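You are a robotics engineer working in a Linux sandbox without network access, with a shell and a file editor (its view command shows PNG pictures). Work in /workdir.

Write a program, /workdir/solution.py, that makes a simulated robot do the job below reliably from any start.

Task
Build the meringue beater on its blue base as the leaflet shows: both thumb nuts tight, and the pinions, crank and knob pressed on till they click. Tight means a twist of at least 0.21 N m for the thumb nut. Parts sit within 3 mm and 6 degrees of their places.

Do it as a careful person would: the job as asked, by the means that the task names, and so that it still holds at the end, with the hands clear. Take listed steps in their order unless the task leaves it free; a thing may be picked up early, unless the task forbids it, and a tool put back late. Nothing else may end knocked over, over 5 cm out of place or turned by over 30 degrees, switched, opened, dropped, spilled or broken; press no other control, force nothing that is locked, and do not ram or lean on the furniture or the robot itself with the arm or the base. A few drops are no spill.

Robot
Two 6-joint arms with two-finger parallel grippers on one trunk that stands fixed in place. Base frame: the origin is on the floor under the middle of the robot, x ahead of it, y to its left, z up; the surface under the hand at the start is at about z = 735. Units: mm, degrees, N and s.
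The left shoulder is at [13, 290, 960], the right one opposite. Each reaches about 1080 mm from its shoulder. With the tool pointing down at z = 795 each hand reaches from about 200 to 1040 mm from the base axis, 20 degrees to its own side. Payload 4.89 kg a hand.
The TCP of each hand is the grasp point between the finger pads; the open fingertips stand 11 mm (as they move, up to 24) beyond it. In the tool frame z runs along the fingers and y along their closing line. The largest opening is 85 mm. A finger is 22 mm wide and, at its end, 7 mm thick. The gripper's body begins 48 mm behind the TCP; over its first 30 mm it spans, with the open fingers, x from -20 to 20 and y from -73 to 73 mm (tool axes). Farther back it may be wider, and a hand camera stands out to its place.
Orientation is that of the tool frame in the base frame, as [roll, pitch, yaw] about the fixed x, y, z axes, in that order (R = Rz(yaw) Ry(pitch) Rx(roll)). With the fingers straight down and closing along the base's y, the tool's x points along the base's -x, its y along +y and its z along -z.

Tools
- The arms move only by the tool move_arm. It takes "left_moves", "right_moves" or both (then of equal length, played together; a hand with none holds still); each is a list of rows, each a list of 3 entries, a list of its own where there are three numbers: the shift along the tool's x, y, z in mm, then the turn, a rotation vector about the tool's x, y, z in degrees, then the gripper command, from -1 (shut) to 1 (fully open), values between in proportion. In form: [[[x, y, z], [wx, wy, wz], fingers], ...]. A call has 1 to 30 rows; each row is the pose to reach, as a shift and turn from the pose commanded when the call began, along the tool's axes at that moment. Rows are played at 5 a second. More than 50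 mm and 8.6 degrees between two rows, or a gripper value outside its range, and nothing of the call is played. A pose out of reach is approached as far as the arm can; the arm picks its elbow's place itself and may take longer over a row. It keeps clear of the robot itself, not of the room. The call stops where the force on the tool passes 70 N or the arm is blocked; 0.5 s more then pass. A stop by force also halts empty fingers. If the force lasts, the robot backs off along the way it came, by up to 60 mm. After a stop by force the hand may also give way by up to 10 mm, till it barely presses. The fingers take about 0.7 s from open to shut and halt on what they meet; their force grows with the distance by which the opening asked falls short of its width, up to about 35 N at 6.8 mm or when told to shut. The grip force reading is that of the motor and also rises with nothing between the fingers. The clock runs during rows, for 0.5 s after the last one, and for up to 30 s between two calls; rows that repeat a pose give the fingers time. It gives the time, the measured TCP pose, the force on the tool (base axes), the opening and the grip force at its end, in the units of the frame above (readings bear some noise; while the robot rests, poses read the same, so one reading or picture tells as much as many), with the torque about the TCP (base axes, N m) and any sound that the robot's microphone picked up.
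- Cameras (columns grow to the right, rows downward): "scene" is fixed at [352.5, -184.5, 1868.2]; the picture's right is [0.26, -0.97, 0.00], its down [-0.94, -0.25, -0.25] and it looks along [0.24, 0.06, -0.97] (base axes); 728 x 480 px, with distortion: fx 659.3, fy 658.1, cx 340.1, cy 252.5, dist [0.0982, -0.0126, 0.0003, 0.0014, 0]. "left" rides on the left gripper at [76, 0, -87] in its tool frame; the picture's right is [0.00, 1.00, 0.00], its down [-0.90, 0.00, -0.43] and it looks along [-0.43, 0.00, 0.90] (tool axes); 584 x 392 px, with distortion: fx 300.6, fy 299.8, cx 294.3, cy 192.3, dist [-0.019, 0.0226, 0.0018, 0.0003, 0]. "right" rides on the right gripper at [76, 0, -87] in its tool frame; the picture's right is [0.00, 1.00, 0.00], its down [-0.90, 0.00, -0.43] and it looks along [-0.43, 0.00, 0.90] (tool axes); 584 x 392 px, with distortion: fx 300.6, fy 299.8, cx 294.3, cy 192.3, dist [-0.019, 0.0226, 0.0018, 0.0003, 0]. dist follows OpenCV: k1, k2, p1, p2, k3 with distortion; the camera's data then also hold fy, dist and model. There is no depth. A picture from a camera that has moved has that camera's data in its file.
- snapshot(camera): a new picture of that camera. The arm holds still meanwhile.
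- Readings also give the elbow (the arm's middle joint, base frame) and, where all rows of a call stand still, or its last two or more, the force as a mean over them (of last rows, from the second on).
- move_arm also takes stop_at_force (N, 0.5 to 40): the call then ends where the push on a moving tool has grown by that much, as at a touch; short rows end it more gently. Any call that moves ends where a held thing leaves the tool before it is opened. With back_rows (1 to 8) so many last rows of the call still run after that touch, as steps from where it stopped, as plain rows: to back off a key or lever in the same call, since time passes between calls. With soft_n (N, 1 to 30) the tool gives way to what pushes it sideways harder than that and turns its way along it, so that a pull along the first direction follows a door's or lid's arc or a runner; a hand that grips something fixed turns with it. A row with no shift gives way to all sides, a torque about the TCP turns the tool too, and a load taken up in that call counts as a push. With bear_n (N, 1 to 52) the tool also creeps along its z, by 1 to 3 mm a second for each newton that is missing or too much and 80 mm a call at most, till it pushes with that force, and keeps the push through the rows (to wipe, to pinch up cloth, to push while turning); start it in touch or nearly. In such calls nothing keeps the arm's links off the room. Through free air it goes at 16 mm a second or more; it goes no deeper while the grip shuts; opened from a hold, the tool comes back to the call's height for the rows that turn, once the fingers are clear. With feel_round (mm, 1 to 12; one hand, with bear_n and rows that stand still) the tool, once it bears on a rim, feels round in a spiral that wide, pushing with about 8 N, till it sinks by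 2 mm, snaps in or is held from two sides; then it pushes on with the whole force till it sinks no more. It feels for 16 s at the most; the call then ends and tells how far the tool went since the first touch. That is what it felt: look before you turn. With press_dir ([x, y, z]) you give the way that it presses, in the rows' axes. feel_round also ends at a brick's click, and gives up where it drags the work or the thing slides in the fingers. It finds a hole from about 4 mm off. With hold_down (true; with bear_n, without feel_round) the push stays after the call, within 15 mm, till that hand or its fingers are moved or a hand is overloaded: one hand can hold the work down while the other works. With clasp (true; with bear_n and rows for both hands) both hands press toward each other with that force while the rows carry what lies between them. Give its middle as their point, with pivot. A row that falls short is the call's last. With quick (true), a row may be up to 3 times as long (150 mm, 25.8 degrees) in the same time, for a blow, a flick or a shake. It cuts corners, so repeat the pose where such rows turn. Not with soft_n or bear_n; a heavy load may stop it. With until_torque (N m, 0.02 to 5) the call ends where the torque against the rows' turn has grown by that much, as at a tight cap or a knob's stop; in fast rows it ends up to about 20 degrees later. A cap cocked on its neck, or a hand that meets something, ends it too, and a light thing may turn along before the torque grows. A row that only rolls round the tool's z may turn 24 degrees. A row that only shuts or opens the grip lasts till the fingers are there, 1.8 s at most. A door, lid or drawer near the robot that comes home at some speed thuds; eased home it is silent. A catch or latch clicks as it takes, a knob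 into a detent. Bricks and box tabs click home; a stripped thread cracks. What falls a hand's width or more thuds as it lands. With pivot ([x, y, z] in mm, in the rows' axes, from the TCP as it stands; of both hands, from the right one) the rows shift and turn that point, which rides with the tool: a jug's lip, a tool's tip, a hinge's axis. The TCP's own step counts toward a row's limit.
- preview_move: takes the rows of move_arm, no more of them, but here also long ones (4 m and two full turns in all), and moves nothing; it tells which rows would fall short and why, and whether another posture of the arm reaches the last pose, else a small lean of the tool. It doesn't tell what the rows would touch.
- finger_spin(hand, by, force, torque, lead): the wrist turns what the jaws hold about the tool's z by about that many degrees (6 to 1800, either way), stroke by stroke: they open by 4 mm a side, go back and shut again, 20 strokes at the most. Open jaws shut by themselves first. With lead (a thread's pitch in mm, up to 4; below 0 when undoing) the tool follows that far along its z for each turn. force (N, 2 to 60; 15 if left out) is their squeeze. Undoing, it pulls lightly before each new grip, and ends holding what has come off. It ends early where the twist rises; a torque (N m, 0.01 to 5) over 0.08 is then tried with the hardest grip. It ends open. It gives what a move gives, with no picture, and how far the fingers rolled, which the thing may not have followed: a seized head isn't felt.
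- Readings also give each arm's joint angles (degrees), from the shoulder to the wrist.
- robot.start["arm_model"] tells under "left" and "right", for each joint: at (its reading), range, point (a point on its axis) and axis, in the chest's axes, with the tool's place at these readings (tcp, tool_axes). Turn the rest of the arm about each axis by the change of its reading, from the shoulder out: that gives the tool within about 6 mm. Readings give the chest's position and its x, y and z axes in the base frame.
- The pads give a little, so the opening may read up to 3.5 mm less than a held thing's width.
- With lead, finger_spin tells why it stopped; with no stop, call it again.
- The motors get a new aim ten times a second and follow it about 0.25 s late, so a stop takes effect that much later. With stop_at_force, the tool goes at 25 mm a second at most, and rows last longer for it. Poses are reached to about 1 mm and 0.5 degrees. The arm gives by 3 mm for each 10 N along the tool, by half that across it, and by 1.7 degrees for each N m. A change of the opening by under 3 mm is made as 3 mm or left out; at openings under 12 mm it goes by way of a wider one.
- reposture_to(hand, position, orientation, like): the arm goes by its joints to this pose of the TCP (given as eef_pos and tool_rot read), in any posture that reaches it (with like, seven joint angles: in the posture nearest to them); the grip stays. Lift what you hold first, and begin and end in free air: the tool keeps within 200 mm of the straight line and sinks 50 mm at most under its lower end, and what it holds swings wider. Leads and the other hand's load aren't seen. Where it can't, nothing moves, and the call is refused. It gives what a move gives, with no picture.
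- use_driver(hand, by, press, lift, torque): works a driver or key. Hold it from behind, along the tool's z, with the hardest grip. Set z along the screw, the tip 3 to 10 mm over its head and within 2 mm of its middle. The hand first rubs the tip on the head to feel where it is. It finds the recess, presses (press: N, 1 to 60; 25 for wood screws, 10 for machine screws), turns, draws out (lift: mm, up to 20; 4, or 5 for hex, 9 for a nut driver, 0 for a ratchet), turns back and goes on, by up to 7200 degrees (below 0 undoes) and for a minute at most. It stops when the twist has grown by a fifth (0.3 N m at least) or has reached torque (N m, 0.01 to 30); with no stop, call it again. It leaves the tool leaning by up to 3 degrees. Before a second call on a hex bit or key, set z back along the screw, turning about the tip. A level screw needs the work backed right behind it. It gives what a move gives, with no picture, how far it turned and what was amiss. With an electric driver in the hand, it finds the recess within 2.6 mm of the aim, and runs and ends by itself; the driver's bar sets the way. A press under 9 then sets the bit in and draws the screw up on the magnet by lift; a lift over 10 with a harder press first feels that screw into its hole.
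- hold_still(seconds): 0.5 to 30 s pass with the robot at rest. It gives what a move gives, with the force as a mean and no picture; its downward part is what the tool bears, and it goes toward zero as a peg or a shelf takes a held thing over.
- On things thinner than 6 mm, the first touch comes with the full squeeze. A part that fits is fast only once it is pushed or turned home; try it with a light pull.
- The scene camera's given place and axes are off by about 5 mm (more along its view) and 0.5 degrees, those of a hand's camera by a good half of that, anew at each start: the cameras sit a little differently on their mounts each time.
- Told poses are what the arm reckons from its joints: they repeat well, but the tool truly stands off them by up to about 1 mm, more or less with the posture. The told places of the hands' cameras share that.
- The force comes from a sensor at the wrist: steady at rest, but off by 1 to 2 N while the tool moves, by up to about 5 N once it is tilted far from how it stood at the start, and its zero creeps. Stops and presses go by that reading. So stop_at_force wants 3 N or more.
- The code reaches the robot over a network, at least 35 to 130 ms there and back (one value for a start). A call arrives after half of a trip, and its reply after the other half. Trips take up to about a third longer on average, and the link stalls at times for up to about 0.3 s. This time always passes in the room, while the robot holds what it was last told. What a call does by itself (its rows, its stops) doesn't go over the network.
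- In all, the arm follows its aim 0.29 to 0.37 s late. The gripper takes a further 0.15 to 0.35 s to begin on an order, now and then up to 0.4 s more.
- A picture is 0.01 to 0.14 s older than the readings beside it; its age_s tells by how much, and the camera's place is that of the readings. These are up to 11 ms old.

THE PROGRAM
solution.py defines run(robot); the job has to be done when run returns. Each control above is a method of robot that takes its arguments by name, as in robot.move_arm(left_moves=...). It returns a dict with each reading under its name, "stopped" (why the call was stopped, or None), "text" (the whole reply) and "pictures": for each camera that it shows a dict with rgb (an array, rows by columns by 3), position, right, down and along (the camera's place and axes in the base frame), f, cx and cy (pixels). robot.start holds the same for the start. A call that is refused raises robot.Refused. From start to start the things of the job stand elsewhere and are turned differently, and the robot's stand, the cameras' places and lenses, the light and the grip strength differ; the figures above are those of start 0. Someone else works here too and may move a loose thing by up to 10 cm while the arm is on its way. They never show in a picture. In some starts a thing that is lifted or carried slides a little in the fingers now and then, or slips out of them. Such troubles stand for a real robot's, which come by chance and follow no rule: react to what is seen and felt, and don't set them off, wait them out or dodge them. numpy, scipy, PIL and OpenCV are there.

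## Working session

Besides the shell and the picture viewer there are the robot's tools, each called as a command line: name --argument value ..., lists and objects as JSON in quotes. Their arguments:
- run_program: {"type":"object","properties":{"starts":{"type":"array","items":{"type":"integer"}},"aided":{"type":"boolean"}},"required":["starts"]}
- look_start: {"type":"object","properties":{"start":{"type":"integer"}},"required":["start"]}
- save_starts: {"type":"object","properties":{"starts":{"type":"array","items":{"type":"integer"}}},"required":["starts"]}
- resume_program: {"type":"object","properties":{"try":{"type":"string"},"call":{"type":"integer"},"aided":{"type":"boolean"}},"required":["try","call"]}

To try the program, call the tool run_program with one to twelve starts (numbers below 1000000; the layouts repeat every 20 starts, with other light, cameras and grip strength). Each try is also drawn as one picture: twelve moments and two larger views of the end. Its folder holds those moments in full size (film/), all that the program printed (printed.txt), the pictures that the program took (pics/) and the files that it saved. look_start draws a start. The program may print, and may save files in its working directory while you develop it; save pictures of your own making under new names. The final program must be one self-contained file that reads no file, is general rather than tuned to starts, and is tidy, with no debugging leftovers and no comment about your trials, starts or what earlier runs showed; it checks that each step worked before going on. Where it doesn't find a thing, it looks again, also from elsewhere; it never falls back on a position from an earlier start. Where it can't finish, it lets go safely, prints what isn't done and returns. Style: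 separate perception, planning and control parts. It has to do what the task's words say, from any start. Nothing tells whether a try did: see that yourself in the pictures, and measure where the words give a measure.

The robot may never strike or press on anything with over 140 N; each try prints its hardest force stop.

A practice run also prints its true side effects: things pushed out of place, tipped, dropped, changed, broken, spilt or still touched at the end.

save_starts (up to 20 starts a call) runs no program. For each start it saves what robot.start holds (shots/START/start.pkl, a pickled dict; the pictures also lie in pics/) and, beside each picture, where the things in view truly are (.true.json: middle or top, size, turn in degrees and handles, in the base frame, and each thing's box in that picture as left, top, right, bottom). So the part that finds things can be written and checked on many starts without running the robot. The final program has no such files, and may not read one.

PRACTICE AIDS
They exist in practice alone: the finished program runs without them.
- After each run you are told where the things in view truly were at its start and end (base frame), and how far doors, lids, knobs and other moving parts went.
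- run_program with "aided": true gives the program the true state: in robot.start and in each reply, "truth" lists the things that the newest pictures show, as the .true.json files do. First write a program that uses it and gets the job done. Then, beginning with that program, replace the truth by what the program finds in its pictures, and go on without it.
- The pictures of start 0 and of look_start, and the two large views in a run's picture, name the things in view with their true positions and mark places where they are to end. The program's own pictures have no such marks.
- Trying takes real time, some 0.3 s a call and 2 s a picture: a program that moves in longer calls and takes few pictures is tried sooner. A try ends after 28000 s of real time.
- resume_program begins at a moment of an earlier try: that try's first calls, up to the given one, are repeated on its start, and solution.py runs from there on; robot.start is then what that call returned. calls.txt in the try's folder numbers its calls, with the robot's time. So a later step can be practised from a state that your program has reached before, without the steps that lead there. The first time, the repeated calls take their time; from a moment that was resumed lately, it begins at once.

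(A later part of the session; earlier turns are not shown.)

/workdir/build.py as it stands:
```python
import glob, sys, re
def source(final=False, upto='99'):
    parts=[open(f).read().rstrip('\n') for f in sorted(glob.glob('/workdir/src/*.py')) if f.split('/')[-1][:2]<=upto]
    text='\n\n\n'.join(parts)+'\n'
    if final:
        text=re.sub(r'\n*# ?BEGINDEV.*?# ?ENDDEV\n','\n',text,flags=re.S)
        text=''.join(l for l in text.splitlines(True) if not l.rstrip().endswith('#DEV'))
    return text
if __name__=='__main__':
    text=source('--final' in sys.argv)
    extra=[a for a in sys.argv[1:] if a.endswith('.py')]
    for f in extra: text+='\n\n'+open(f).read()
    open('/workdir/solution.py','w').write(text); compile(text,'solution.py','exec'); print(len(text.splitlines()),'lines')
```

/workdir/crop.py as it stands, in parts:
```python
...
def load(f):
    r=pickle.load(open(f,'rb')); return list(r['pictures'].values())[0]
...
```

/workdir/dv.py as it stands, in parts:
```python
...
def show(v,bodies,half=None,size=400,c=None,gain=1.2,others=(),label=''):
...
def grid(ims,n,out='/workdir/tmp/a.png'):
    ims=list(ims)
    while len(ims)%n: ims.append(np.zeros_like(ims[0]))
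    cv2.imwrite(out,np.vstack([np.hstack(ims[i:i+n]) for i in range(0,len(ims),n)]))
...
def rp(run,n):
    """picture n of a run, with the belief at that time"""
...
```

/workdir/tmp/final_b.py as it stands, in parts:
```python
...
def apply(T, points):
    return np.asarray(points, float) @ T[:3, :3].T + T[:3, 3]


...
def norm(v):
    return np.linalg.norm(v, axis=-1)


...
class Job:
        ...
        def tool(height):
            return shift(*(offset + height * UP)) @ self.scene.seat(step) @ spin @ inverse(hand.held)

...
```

```bash
cd /workdir && cat src/50_control.py; grep -n "left the tool\|finger_spin" runs/037_start285/calls.txt | cut -c1-220; wc -l runs/037_start285/calls.txt; ls runs/037_start285/pics/*.png | tail -70 | xargs -n1 basename | tr '\n' ' '
```

```text
# ----------------------------------------------------------------------------
# Control: one arm with its gripper and camera
# ----------------------------------------------------------------------------

ROWS_PER_CALL = 30
TOUCH = 6.0                 # N; a guarded move ends at this push
PRESS_FORCES = (20, 30, 40, 47, 52)
BEDDING_FORCES = (30, 40, 50)
NUT_TORQUE, NUT_PITCH = 0.3, 1.25


class Trouble(Exception):
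    """Something did not go as planned."""


class Slip(Trouble):
    """What the hand held has left it."""


class Hand:
    def __init__(self, robot, name, side):
        self.robot, self.name, self.arm = robot, name, Arm(side)
        self.mount, self.mount_quality = NOMINAL_MOUNT, 0.0
        self.load = self.grip = self.held = None
        self.clicked = False
        self.read(robot.start)
        self.opening = FULL_OPENING

    def read(self, reply):
        angles = reply[f'{self.name}_tool_rot']
        self.tool = pose(reply[f'{self.name}_eef_pos'], Rotation.from_euler('xyz', angles, degrees=True).as_matrix())
        self.width = reply[f'{self.name}_width']
        self.force = np.array(reply[f'{self.name}_ft_force'])
        self.stopped = reply.get('stopped')
        self.clicked |= any(sound in str(reply.get('heard')) for sound in ('snap', 'click'))
        if self.load:
            self.load.pose = self.tool @ self.held

    def holds(self, grip):
        return max(grip.width - 4, 1) < self.width < grip.width + 3

    def play(self, poses, **options):
        """Moves through closely spaced poses. Returns whether it got to the last one."""
        fingers = float(np.clip(2 * self.opening / FULL_OPENING - 1, -1, 1))
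        for first in range(0, len(poses), ROWS_PER_CALL):
            steps = [inverse(self.tool) @ T for T in poses[first:first + ROWS_PER_CALL]]
            rows = [[step[:3, 3].tolist(), rotation_vector(step).tolist(), fingers] for step in steps]
            self.read(self.robot.move_arm(**{f'{self.name}_moves': rows}, **options))
            if self.load and not self.holds(self.grip):
                raise Slip(f'the {self.load.kind.name} slipped out of the fingers')
            if self.stopped:
                return False
        return True

    def rows_to(self, target, step):
        way = inverse(self.tool) @ target
        count = int(max(norm(way[:3, 3]) / step, norm(rotation_vector(way)) / ROW_TURN)) + 1
        return [blend(self.tool, target, (k + 1) / count) for k in range(count)]

    def off(self, target):
        return norm((target - self.tool)[:3, 3])

    def follow(self, rows):
        """Moves through rows that should touch nothing, and comes to rest."""
        arrived = self.play(rows + rows[-1:])
        if arrived and self.off(rows[-1]) > 1.5:
            arrived = self.play([self.tool] * 2) and self.play(self.rows_to(rows[-1], 8))
        if not arrived or self.off(rows[-1]) > 4:
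            raise Trouble(f'the {self.name} hand was held up on its way')

    def move(self, target, step=8.0):
        self.follow(self.rows_to(target, step))

    def feel(self, target, step=4.0, force=TOUCH):
        """Moves straight toward a pose until it touches something. Returns how far short it stays."""
        self.play(self.rows_to(target, step) + [target], stop_at_force=force)
        return self.off(target)

    def bear(self, force, rows=6, **options):
        """Pushes straight down with a force."""
        self.play([self.tool] * rows, bear_n=force, press_dir=(-UP @ self.tool[:3, :3]).tolist(), **options)

    def sink(self, force):
        """Pushes straight down with a force for as long as the tool gives way."""
        for _ in range(8):
            before = self.tool[2, 3]
            self.bear(force)
            if before - self.tool[2, 3] < 2:
                break

    def slide(self, way):
        """Moves sideways while it bears on what lies under the fingertips."""
        self.play([self.tool] * 3 + self.rows_to(shift(*way) @ self.tool, 4), bear_n=8)

    def set_jaws(self, opening):
        if abs(opening - self.opening) > 1:
            self.opening = opening
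            self.play([self.tool] * 3)

    def take(self, body, grip):
        """Shuts the fingers on a body, which centres it between them."""
        x, _, z = apply(inverse(self.tool) @ body.pose, grip.point) - apply(grip.held, grip.point)
        self.set_jaws(0)
        if not self.holds(grip):
            raise Trouble(f'the fingers missed the {body.kind.name}')
        self.load, self.grip, self.held = body, grip, shift(x, 0, z) @ grip.held

    def let_go(self):
        self.load = None
        self.set_jaws(self.grip.opening)

    def press_home(self):
        """Pushes harder and harder until something has clicked."""
        for force in PRESS_FORCES:
            self.bear(force, rows=8)
            if self.clicked:
                break

    def twist(self, degrees):
        """Turns what stands between the open fingers, as far as it goes lightly."""
        self.set_jaws(0)
        target = self.tool @ turn(z=degrees)
        self.play(self.rows_to(target, 8) + [target], until_torque=0.15)
        self.let_go()

    def spin(self, degrees):
        """Screws down what lies between the fingers. Returns whether it came tight."""
        self.read(self.robot.finger_spin(hand=self.name, by=degrees, force=15, torque=NUT_TORQUE, lead=NUT_PITCH))
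        self.opening = self.width
        return 'torque' in (self.stopped or '')

    def shoot(self):
        data = self.robot.snapshot(camera=self.name)['pictures'][self.name]
        return Picture(data, self.tool, self.mount, self.width)

    def calibrate(self, pictures):
        """Learns how the camera sits from pictures of the open hand, and returns them corrected."""
        mount, quality = find_mount([picture.data for picture in pictures])
        if quality > self.mount_quality:
            self.mount, self.mount_quality = mount, quality
        return [Picture(picture.data, picture.tool, self.mount, picture.opening) for picture in pictures]
413:413 1021.4 s finger_spin
414:414 1074.9 s finger_spin
415:415 1128.7 s finger_spin
416:416 1151.2 s finger_spin
448:448 1251.5 s finger_spin
449:449 1305.7 s finger_spin
450:450 1358.7 s finger_spin
451:451 1372.3 s finger_spin
550 runs/037_start285/calls.txt
324_right.png 328_right.png 330_right.png 333_right.png 339_right.png 341_right.png 348_right.png 351_right.png 357_right.png 360_right.png 362_right.png 366_right.png 372_right.png 374_right.png 380_right.png 383_right.png 385_right.png 389_right.png 398_right.png 400_right.png 402_right.png 404_right.png 406_right.png 409_right.png 411_right.png 413_right.png 416_right.png 423_right.png 425_right.png 432_right.png 435_right.png 437_right.png 440_right.png 446_right.png 448_right.png 455_right.png 457_right.png 468_right.png 471_right.png 473_right.png 476_right.png 484_right.png 487_right.png 493_right.png 495_right.png 506_right.png 509_right.png 511_right.png 514_right.png 520_right.png 528_right.png 530_right.png 533_right.png 541_right.png 543_right.png 549_right.png 552_right.png 559_right.png 562_right.png 564_right.png 566_right.png 569_right.png 571_right.png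 573_right.png 577_right.png 583_right.png 585_right.png 591_right.png 594_right.png 600_right.png 
```

```bash
cd /workdir && cat shots/0/pics/000_scene.true.json 2>/dev/null | head -c 5000 || find shots -name "*.true.json" | head
```

```text
{"time_s": 0.0, "things": [{"name": "beater base", "centre": [681.0, -56.0, 829.0], "size": [212.0, 132.0, 188.0], "yaw": -89.0, "tilt": 0, "foot_top_z": [735.0, 923.0], "box": [255, 174, 383, 267]}, {"name": "beater jar", "centre": [477.0, 150.0, 791.0], "size": [100.0, 100.0, 112.0], "yaw": 88.0, "tilt": 0, "foot_top_z": [735.0, 847.0], "box": [123, 257, 202, 329]}, {"name": "jar seal", "centre": [720.0, 150.0, 741.0], "size": [107.0, 107.0, 12.0], "yaw": -96.0, "tilt": 0, "foot_top_z": [735.0, 747.0], "box": [184, 166, 246, 201]}, {"name": "gear deck", "centre": [731.0, -307.0, 752.0], "size": [190.0, 114.0, 34.0], "yaw": -93.0, "tilt": 0, "foot_top_z": [735.0, 769.0], "box": [411, 199, 519, 260]}, {"name": "beater whisk", "centre": [577.0, 204.0, 752.0], "size": [40.0, 40.0, 140.0], "yaw": -123.0, "tilt": 87, "foot_top_z": [724.0, 780.0], "box": [130, 206, 189, 268]}, {"name": "beater whisk", "centre": [784.0, 182.0, 805.0], "size": [40.0, 40.0, 140.0], "yaw": -165.0, "tilt": 0, "foot_top_z": [735.0, 875.0]}, {"name": "red drive gear", "centre": [525.0, -447.0, 763.0], "size": [54.0, 54.0, 56.0], "yaw": 151.0, "tilt": 0, "foot_top_z": [735.0, 791.0], "box": [504, 345, 524, 371]}, {"name": "gear bridge", "centre": [615.0, -305.0, 754.0], "size": [188.0, 48.0, 6.0], "yaw": -90.0, "tilt": 0, "foot_top_z": [751.0, 757.0], "box": [393, 276, 503, 316]}, {"name": "brass pinion", "centre": [578.0, 68.0, 743.0], "size": [21.0, 21.0, 16.0], "yaw": 165.0, "tilt": 0, "foot_top_z": [735.0, 751.0], "box": [228, 249, 243, 264]}, {"name": "brass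 pinion", "centre": [565.0, -131.0, 743.0], "size": [21.0, 21.0, 16.0], "yaw": 48.0, "tilt": 0, "foot_top_z": [735.0, 751.0], "box": [336, 286, 351, 301]}, {"name": "thumb nut", "centre": [572.0, 159.0, 743.0], "size": [28.0, 28.0, 16.0], "yaw": -10.0, "tilt": 0, "foot_top_z": [735.0, 751.0], "box": [175, 237, 193, 254]}, {"name": "thumb nut", "centre": [521.0, -8.0, 743.0], "size": [28.0, 28.0, 16.0], "yaw": 145.0, "tilt": 0, "foot_top_z": [735.0, 751.0], "box": [260, 290, 277, 307]}, {"name": "beater crank", "centre": [410.0, -201.0, 744.0], "size": [66.0, 20.0, 26.0], "yaw": 50.0, "tilt": 90, "foot_top_z": [733.0, 755.0], "box": [343, 373, 374, 414]}, {"name": "wooden crank knob", "centre": [816.0, 394.0, 746.0], "size": [25.0, 25.0, 36.0], "yaw": -92.0, "tilt": 82, "foot_top_z": [729.0, 763.0], "box": [92, 81, 114, 97]}, {"name": "whisk rack", "centre": [685.0, 305.0, 800.0], "size": [136.0, 76.0, 130.0], "yaw": -90.0, "tilt": 0, "foot_top_z": [735.0, 865.0], "box": [139, 158, 170, 197]}, {"name": "leaflet", "centre": [922.0, -40.0, 868.0], "size": [420.0, 193.0, 265.0], "yaw": -90.0, "tilt": 0, "foot_top_z": [735.0, 1000.0], "box": [222, -1, 496, 173]}]}
```

```bash
cd /workdir && python3 -c "
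import cv2,numpy as np
d='runs/037_start285/pics/'
ims=[]
for n in (383,385,389,409,411,416,423,425,432,435,437,440):
    im=cv2.imread(d+f'{n}_right.png')[::-1,::-1].copy(); cv2.putText(im,str(n),(5,20),0,0.7,(0,255,255),2); ims.append(im)
cv2.imwrite('tmp/a.png',np.vstack([np.hstack(ims[i:i+3]) for i in range(0,12,3)]))
"
```

```text
(no output)
```

View /workdir/tmp/a.png

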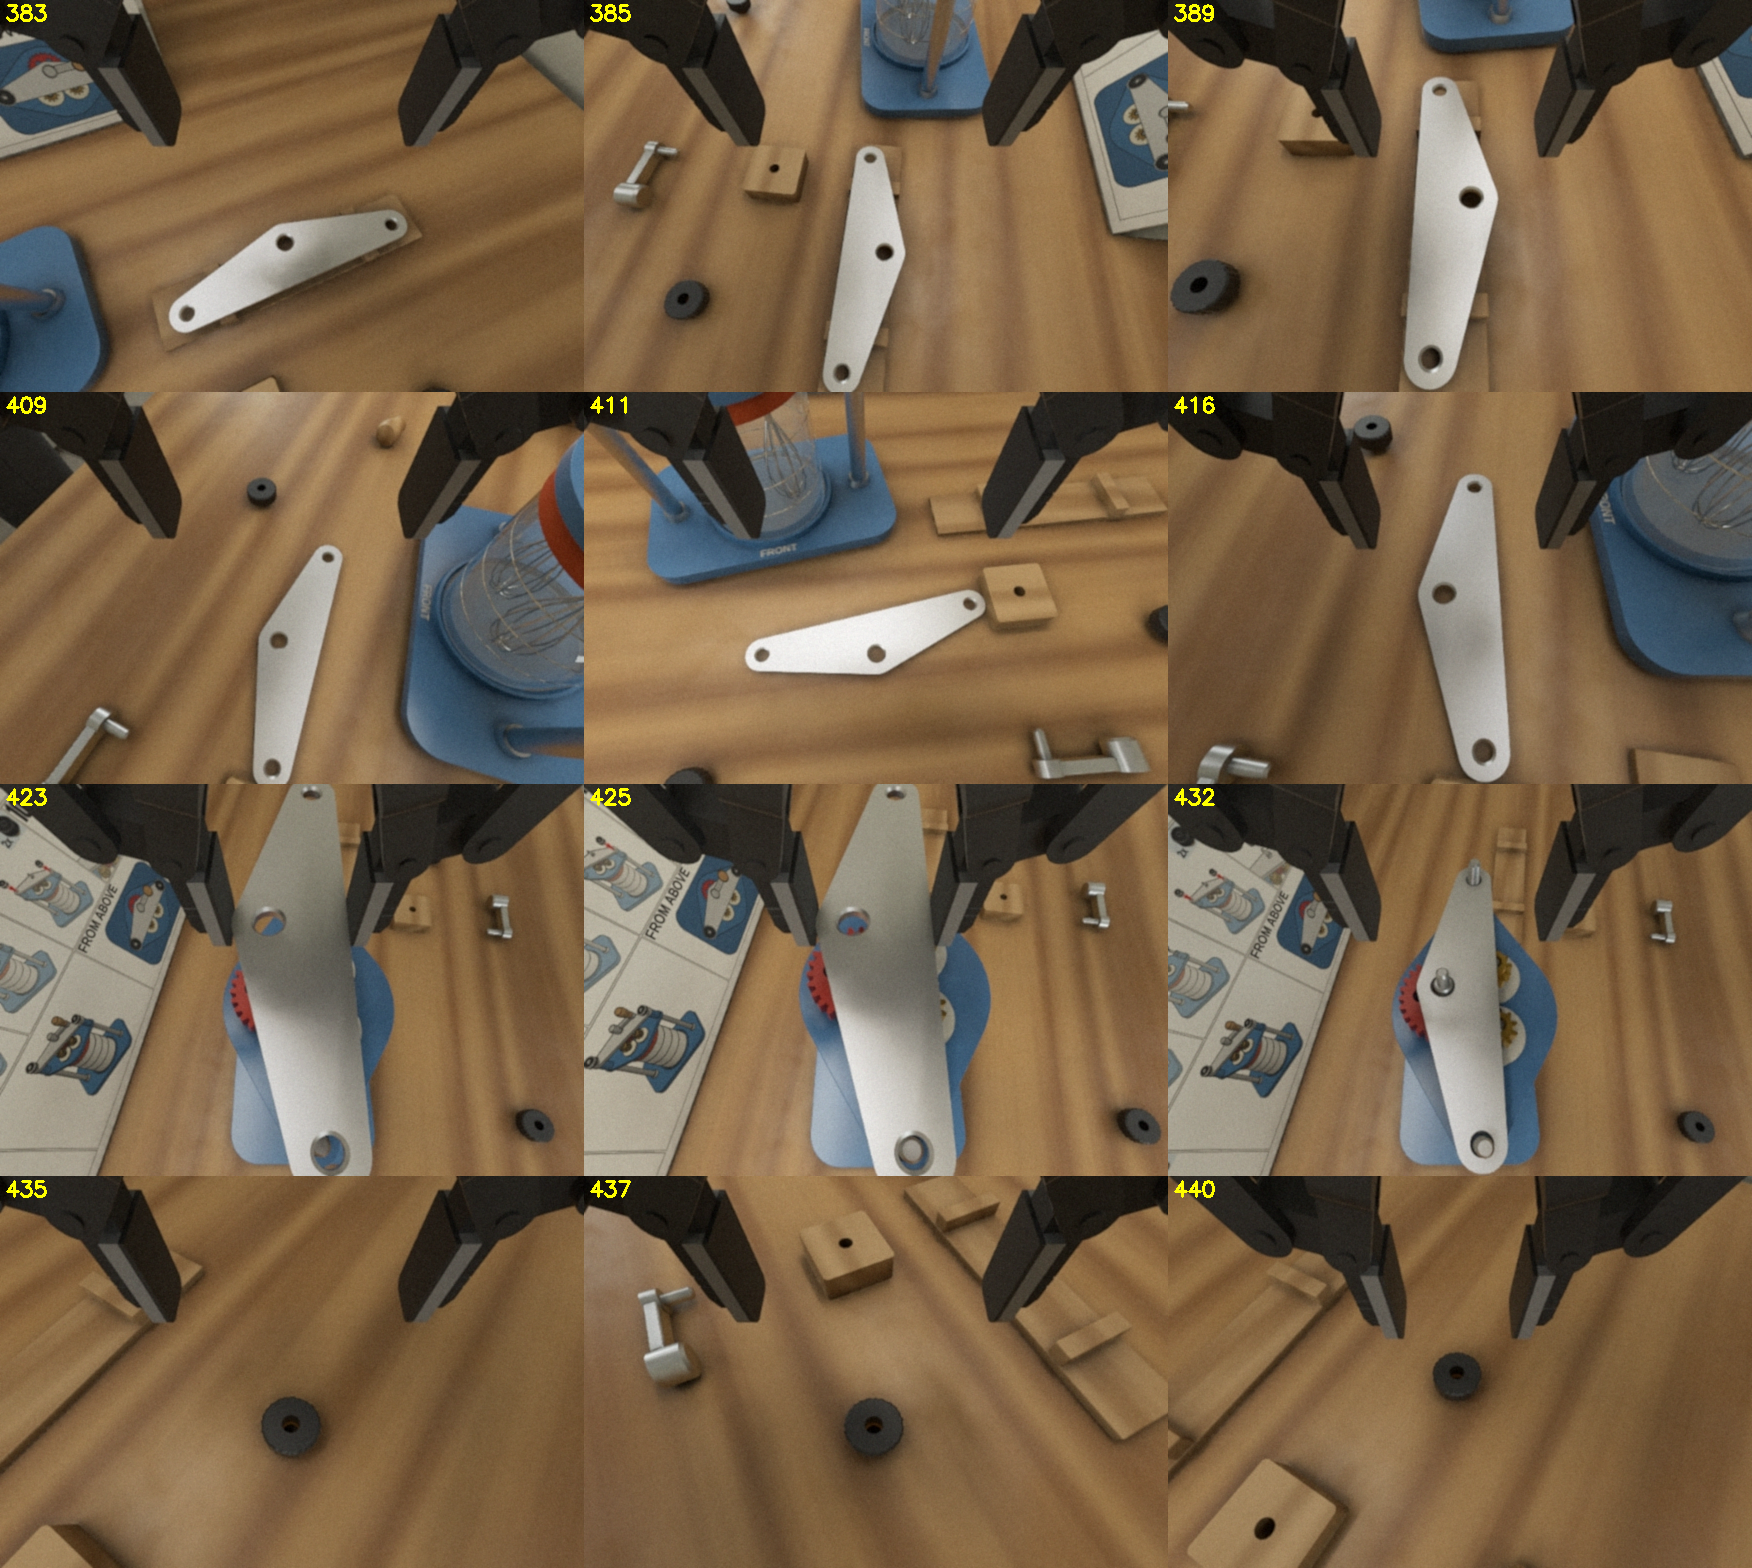

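```bash
cd /workdir && cat > b1.py <<'E'
from dv import *
import sys
ims=[]
for run in ['030_start225','032_start236','030_start220','030_start221','030_start222','030_start223','030_start224','032_start235']:
    d='/workdir/runs/'+run
    got=[]
    for f in sorted(glob.glob(d+'/p[0-9]*.pkl')):
        r=pickle.load(open(f,'rb'))
        if r['load'] is not None and r['bodies'][r['load']][0]=='bridge': got.append(int(f[-7:-4]))
    if not got: print(run,'none'); continue
    v=rp(run,got[-2] if len(got)>1 else got[-1]); T=v.tool@v.held
    print(run,got)
    near=min((82,-82),key=lambda x:norm(apply(T,(x,0,6))-v.eye))
    ims+= [show(v,[],16,300,apply(T,(near,0,6)),1.0,label=run[-3:]), show(v,[],18,300,apply(T,(0,19.7,6)),1.3,label=run[-3:])]
grid(ims,4)
E
python3 b1.py
```

```text
030_start225 [107, 111, 112]
032_start236 [96, 97]
030_start220 [103, 104]
030_start221 [69, 70]
030_start222 [61, 62]
030_start223 [83, 84, 85, 86]
030_start224 [73, 74]
032_start235 [76, 77]
```

View /workdir/tmp/a.png

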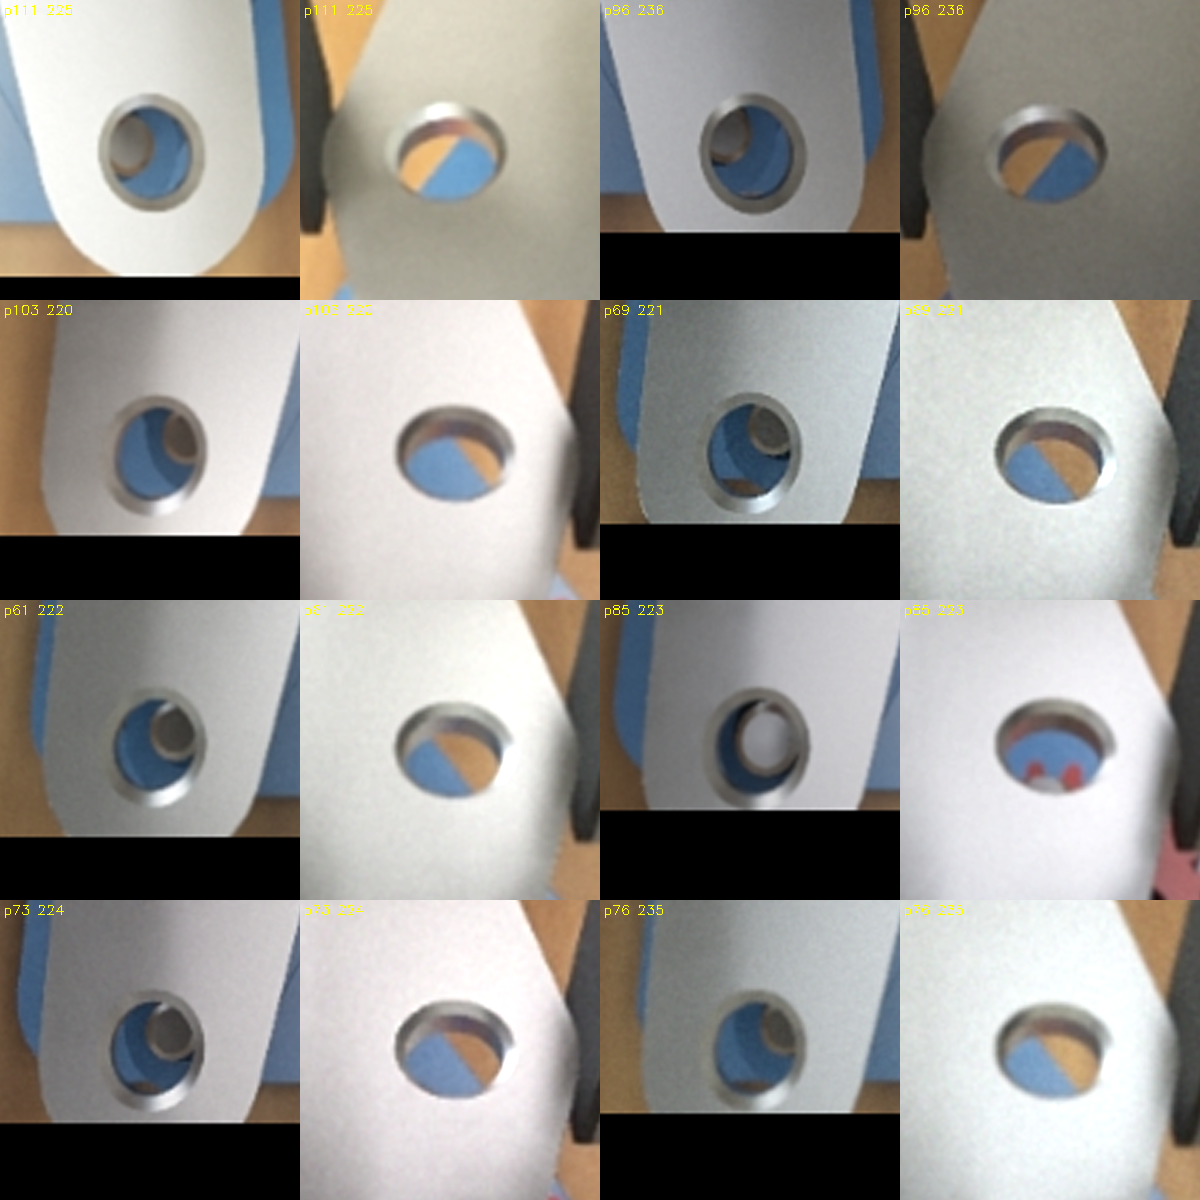

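```bash
cd /workdir; cp -r src tmp/src_ctx13; grep -c "bridge slipped" runs/*/printed.txt | grep -v ":0"; echo; for k in jar seal deck whisk pinion gear bridge nut crank knob; do echo $k $(cat runs/0{19,24,25,26,27,28,29,30,32,33,37}_*/printed.txt | grep -c "$k slipped"); done; ls -d runs/0{19,24,25,26,27,28,29,30,32,33,37}_* | wc -l; cat hooks.py; cat drop2.py
```

```text
runs/019_start104/printed.txt:1
runs/019_start112/printed.txt:1
runs/030_start225/printed.txt:1
runs/032_start236/printed.txt:1
runs/037_start285/printed.txt:1
runs/037_start286/printed.txt:1

jar 2
seal 1
deck 4
whisk 13
pinion 9
gear 0
bridge 6
nut 3
crank 11
knob 5
83
# ---- dev instrumentation (appended by build.py; never in the final file)
import pickle, time as _time, os, traceback
np.set_printoptions(precision=1,suppress=True,linewidth=200)
_log=open('log.txt','w'); _S={'t':0,'n':0,'job':None}
def log(*a): print(f"{_S['t']:6.1f}",*a,file=_log,flush=True)
def _wrap(owner,name,after=None,before=None):
    f=getattr(owner,name) if owner else globals()[name]
    def g(*a,**k):
        c=before(*a,**k) if before else None
        r=f(*a,**k)
        if after: after(r,c,*a,**k)
        return r
    setattr(owner,name,g) if owner else globals().__setitem__(name,g)
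def _pz(T): return f"{T[:3,3]-(0,0,735)} h{heading(T):.1f} t{tilt(T):.1f}"
def _read(r,c,h,reply):
    _S['t']=reply['time']; h.reply=reply
    hp=[l for l in reply.get('text','').split('\n') if 'hardest press' in l]
    if hp and hp!=_S.get('hp'): _S['hp']=hp; log('   ARMPRESS',hp[0],h.name,h.tool[:3,3]); print('ARMPRESS',hp[0])
    if reply.get('heard'): log('   HEARD',reply['heard'])
    s=reply.get('stopped')
    if s and 'changed by as much' not in s: log('   STOP',s[:160],reply.get('stops so far',''))
    if s and h.load and h.load.kind is BASE: log('   tow stop',h.tool[:3,3],h.force,h.width)
    if 'fingers rolled' in reply: log('   spun',reply['fingers rolled'],reply.get('strokes'),h.tool[:3,3],rotation_vector(h.tool@turn(y=180)))
_wrap(Hand,'read',_read)
def _st(h): return f"{h.name[0]} {h.tool[:3,3]} w{h.width} F{h.force}"+(f" load {_pz(h.load.pose)}" if h.load else '')
_wrap(Hand,'feel',lambda r,c,h,*a,**k: (h.stopped or r>2) and log(f'   touch short {r:.1f}' if h.stopped else f'   FELL SHORT {r:.1f}',_st(h)))
_wrap(Hand,'bear',lambda r,c,h,f,*a,**k: log(f'   bear {f} {k}',_st(h),h.reply['text'].split('\n')[-1][:150] if 'feel_round' in k else ''))
_wrap(Hand,'play',lambda r,c,h,poses,**k: not k and len(poses)>6 and h.off(poses[-1])>3 and log('   OFF',(poses[-1]-h.tool)[:3,3],h.tool[:3,3],len(poses),h.reply['text'][:160].replace('\n','|')))
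_wrap(Hand,'take',lambda r,c,h,b,g: log(f'  took {b.kind.name} lean {g.lean}',_st(h)))
_wrap(Hand,'let_go',before=lambda h: log('  let go',_st(h)))
_wrap(Hand,'calibrate',lambda r,c,h,p: log('mount',h.name,h.mount[:3,3],round(h.mount_quality,2)))
def _shoot(h):
    r=h.robot.snapshot(camera=h.name); d=r['pictures'][h.name]; p=Picture(d,h.tool,h.mount,h.width); p.n=_S['n']; _S['n']+=1
    sc=_S['job'].scene; _S['truth']=r.get('truth')
    pickle.dump({'png':cv2.imencode('.png',d['rgb'])[1],'data':{k:v for k,v in d.items() if k!='rgb'},'tool':h.tool,'mount':h.mount,'width':h.width,'hand':h.name,'t':_S['t'],'truth':r.get('truth'),
      'bodies':[(b.kind.name,b.pose,b.built_in) for b in sc.bodies],'built':{k:sc.bodies.index(b) for k,b in sc.built.items()},'bench':(sc.bench.low,sc.bench.high),'load':sc.bodies.index(h.load) if h.load else None,'held':h.held},open(f'p{p.n:03d}.pkl','wb'))
    _S['last']=p.n; return p
Hand.shoot=_shoot
def _P(): return f"p{_S['last']}"
_wrap(Scene,'detect',lambda r,c,sc,o,k,others: log(f'   {_P()} detect',k.name,' '.join(f'{s:.2f}/{support(k,T,nearest_pictures(o.pictures,Body(k,T),others),others):.2f}@{Body(k,T).middle[0]:.0f},{Body(k,T).middle[1]:.0f}t{tilt(T):.0f}' for s,T in r[:3])))
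_wrap(None,'refit_loose',lambda r,c,sc,b,*a: log(f'   {_P()} refit',None if r is None else f'{apply(r,b.middle)-b.middle} {rotation_vector(r)}',_pz(b.pose)))
_wrap(None,'seen_in_hand',lambda r,c,p,k,held,pt: norm((r-held)[:3,3])>.01 and log(f'   {_P()} in hand',apply(r,pt)-apply(held,pt),rotation_vector(r@inverse(held)),f'sup {support(k,p.tool@r,[p]):.2f}'))
_wrap(None,'track_beater',lambda r,c,sc,p,*a: r or log(f'   {_P()} TRACK FAILED',_pz(sc.base.pose)))
_wrap(None,'find_seat',lambda r,c,sc,st,p: log(f'   {_P()} seat',r,(sc.seat(st)-c)[:3,3],'base',_pz(sc.base.pose),('host '+_pz(inverse(sc.base.pose@shift(z=-735))@sc.built[st.host].pose)) if st.host else ''),before=lambda sc,st,p: sc.seat(st))
_wrap(None,'find_beater',lambda r,c,sc,p: log(f'   {_P()} FIND BEATER',r,_pz(sc.base.pose)))
def _seated(r,c,sc,st,p):
    b=sc.built[st.name]; log(f'  {_P()} seated',st.name,bool(r),(b.pose-sc.seat(st))[:3,3],f'tilt {tilt(b.pose):.1f} yaw {wrap(heading(b.pose)-heading(sc.base.pose)):.1f} sup {support(b.kind,b.pose,p,sc.others(b)):.2f} col {colour_share(b.kind,b.pose,p,sc.others(b)):.2f}',_tr(b))
_wrap(None,'shows_built',_seated)
def _tr(b):
    t=[t for t in _S.get('truth') or [] if b.kind.name in t['name']]
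    if not t: return ''
    t=min(t,key=lambda t:norm(b.middle-t['centre'])); return f"| true z {t['centre'][2]:.0f} tilt {t['tilt']}"
_wrap(Job,'set_in_anew',before=lambda j,s: log('ANEW',s.name))
_wrap(None,'front_evidence',lambda r,c,*a: log('front',round(r,2)))
_wrap(None,'plan_tow',lambda r,c,sc,arms,goal: log('TOW',round(out_of_reach(arms,sc.base.pose),1),r and ((r.spot.pose-sc.base.pose)[:3,3],r.grip.point)))
_wrap(Job,'__init__',lambda r,c,j,robot: _S.update(job=j))
_wrap(Job,'carry',before=lambda j,m,*a: log(f"CARRY {m.body.kind.name} {'LR'[m.arm.side<0]} lean {m.grip.lean} cost {m.cost:.0f} from {m.body.middle[:2]} to",'seat' if m.spot.seat else _pz(m.spot.pose)))
_wrap(Job,'press',before=lambda j,s: log('PRESS',s.name))
_wrap(Job,'screw',before=lambda j,s: log('SCREW',s.name))
_wrap(Job,'recover',before=lambda j: log('recover'))
_wrap(Trouble,'__init__',before=lambda e,m: log('TROUBLE',m))
_run=run
def run(robot):
    t=_time.process_time()
    try: _run(robot)
    except Exception: log(traceback.format_exc()); print(traceback.format_exc()[-700:])
    print(f"sim {_S['t']:.0f}s cpu {_time.process_time()-t:.0f}s pics {_S['n']}"); log('END')
_wrap(Job,'locate',lambda r,c,j,b,*a: b.kind in j.scene.fallen and log('  located',b.kind.name,_pz(b.pose),_tr(b)))
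_wrap(Hand,'set_jaws',lambda r,c,h,o: o==0 and not h.load and h.width>1 and log('   shut',h.width))
_wrap(Job,'drag',before=lambda j,m: log('DRAG',(m.spot.pose-m.body.pose)[:3,3]))
_wrap(Hand,'twist',lambda r,c,h,d: log('TWIST',round(d,1),_st(h)))
_wrap(Job,'bed_in',before=lambda j,s: log('BED',s.name))
exec(open('/workdir/drop.py').read().split('def run(')[0])
def right(job,kind):
    sc=job.scene; step=next(s for s in STEPS if s.kind is kind); seat=Spot(sc.base.pose@shift(*step.seat),step.rise,seat=True)
    for _ in range(5):
        if sc.lacks(kind): job.survey()
        if sc.lacks(kind): raise Trouble('lost')
        ms=[(b,next_move(sc,job.arms,b,seat)) for b in sc.all(kind) if tilt(b.pose)>10 or b.pose[2,3]>739]
        if not ms: log('DROP righted',kind.name,[(b.middle,truth_of(b)[:1]) for b in sc.all(kind)]); return
        b,m=ms[0]
        if not m: log('DROP nomove',kind.name,_pz(b.pose)); return
        if m.spot.seat:
            m=move_aside(sc,job.arms,b); log('DROP could seat')
        job.carry(m); job.locate(b); log('DROP after carry',_pz(b.pose),truth_of(b)[:1])
def bridge_test(job):
    sc=job.scene; b=sc.all(BRIDGE)[0]; sc.fallen.add(BRIDGE); job.locate(b)
    for way in ((40,0,0),(-40,0,0)):
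        c,arm,tool=min([(*stance(sc,a,b,Spot(b.pose),BRIDGE.drag)[:1],a,stance(sc,a,b,Spot(b.pose),BRIDGE.drag)[1]) for a in job.arms],key=lambda x:x[0])
        before=b.pose; job.drag(Move(0,b,arm,BRIDGE.drag,tool,Spot(shift(*way)@b.pose,rise=0))); log('DROP drag',way,(b.pose-before)[:3,3],heading(b.pose)-heading(before))
    for gs in (grips((45,5.2,3),38,{0:1.8},closing=82,flips=(0,180)),grips((65,2.4,3),32.3,{0:1.8},closing=82,flips=(0,180)),grips((88,0,3),25.4,{0:1.8},flips=(0,180))):
      try:
        m=cheapest(Move(stance(sc,a,b,Spot(b.pose),g)[0],b,a,g,None,None) for a in job.arms for g in gs); hand=job.hand_of(m)
        job.grasp(hand,m); t0=hand.tool; f0=hand.robot.hold_still(seconds=1)
        hand.move(shift(z=40)@t0,4); f1=hand.robot.hold_still(seconds=1); hand.shoot()
        log('DROP end grip',m.grip.point,hand.width,np.subtract(f1[hand.name+'_ft_force'],f0[hand.name+'_ft_force']),f1[hand.name+'_wrist_torque'],truth_of(b),_P())
        hand.move(shift(z=100)@t0,20); hand.move(shift(z=40)@t0,20); hand.shoot(); log('DROP end grip again',truth_of(b))
        hand.feel(t0,3); hand.let_go(); job.back_off(hand)
      except Trouble:
        with suppress(Trouble): job.recover()
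_full=run
def run(robot):
    if _start!=160: return _full(robot)
    CHANCE['bridge']=0
    job=Job(robot); job.persist(job.take_stock); sc=job.scene
    try:
        job.persist(lambda: job.carry(move_aside(sc,job.arms,sc.all(BRIDGE)[0]))); bridge_test(job)
    except Exception: log(traceback.format_exc())
```

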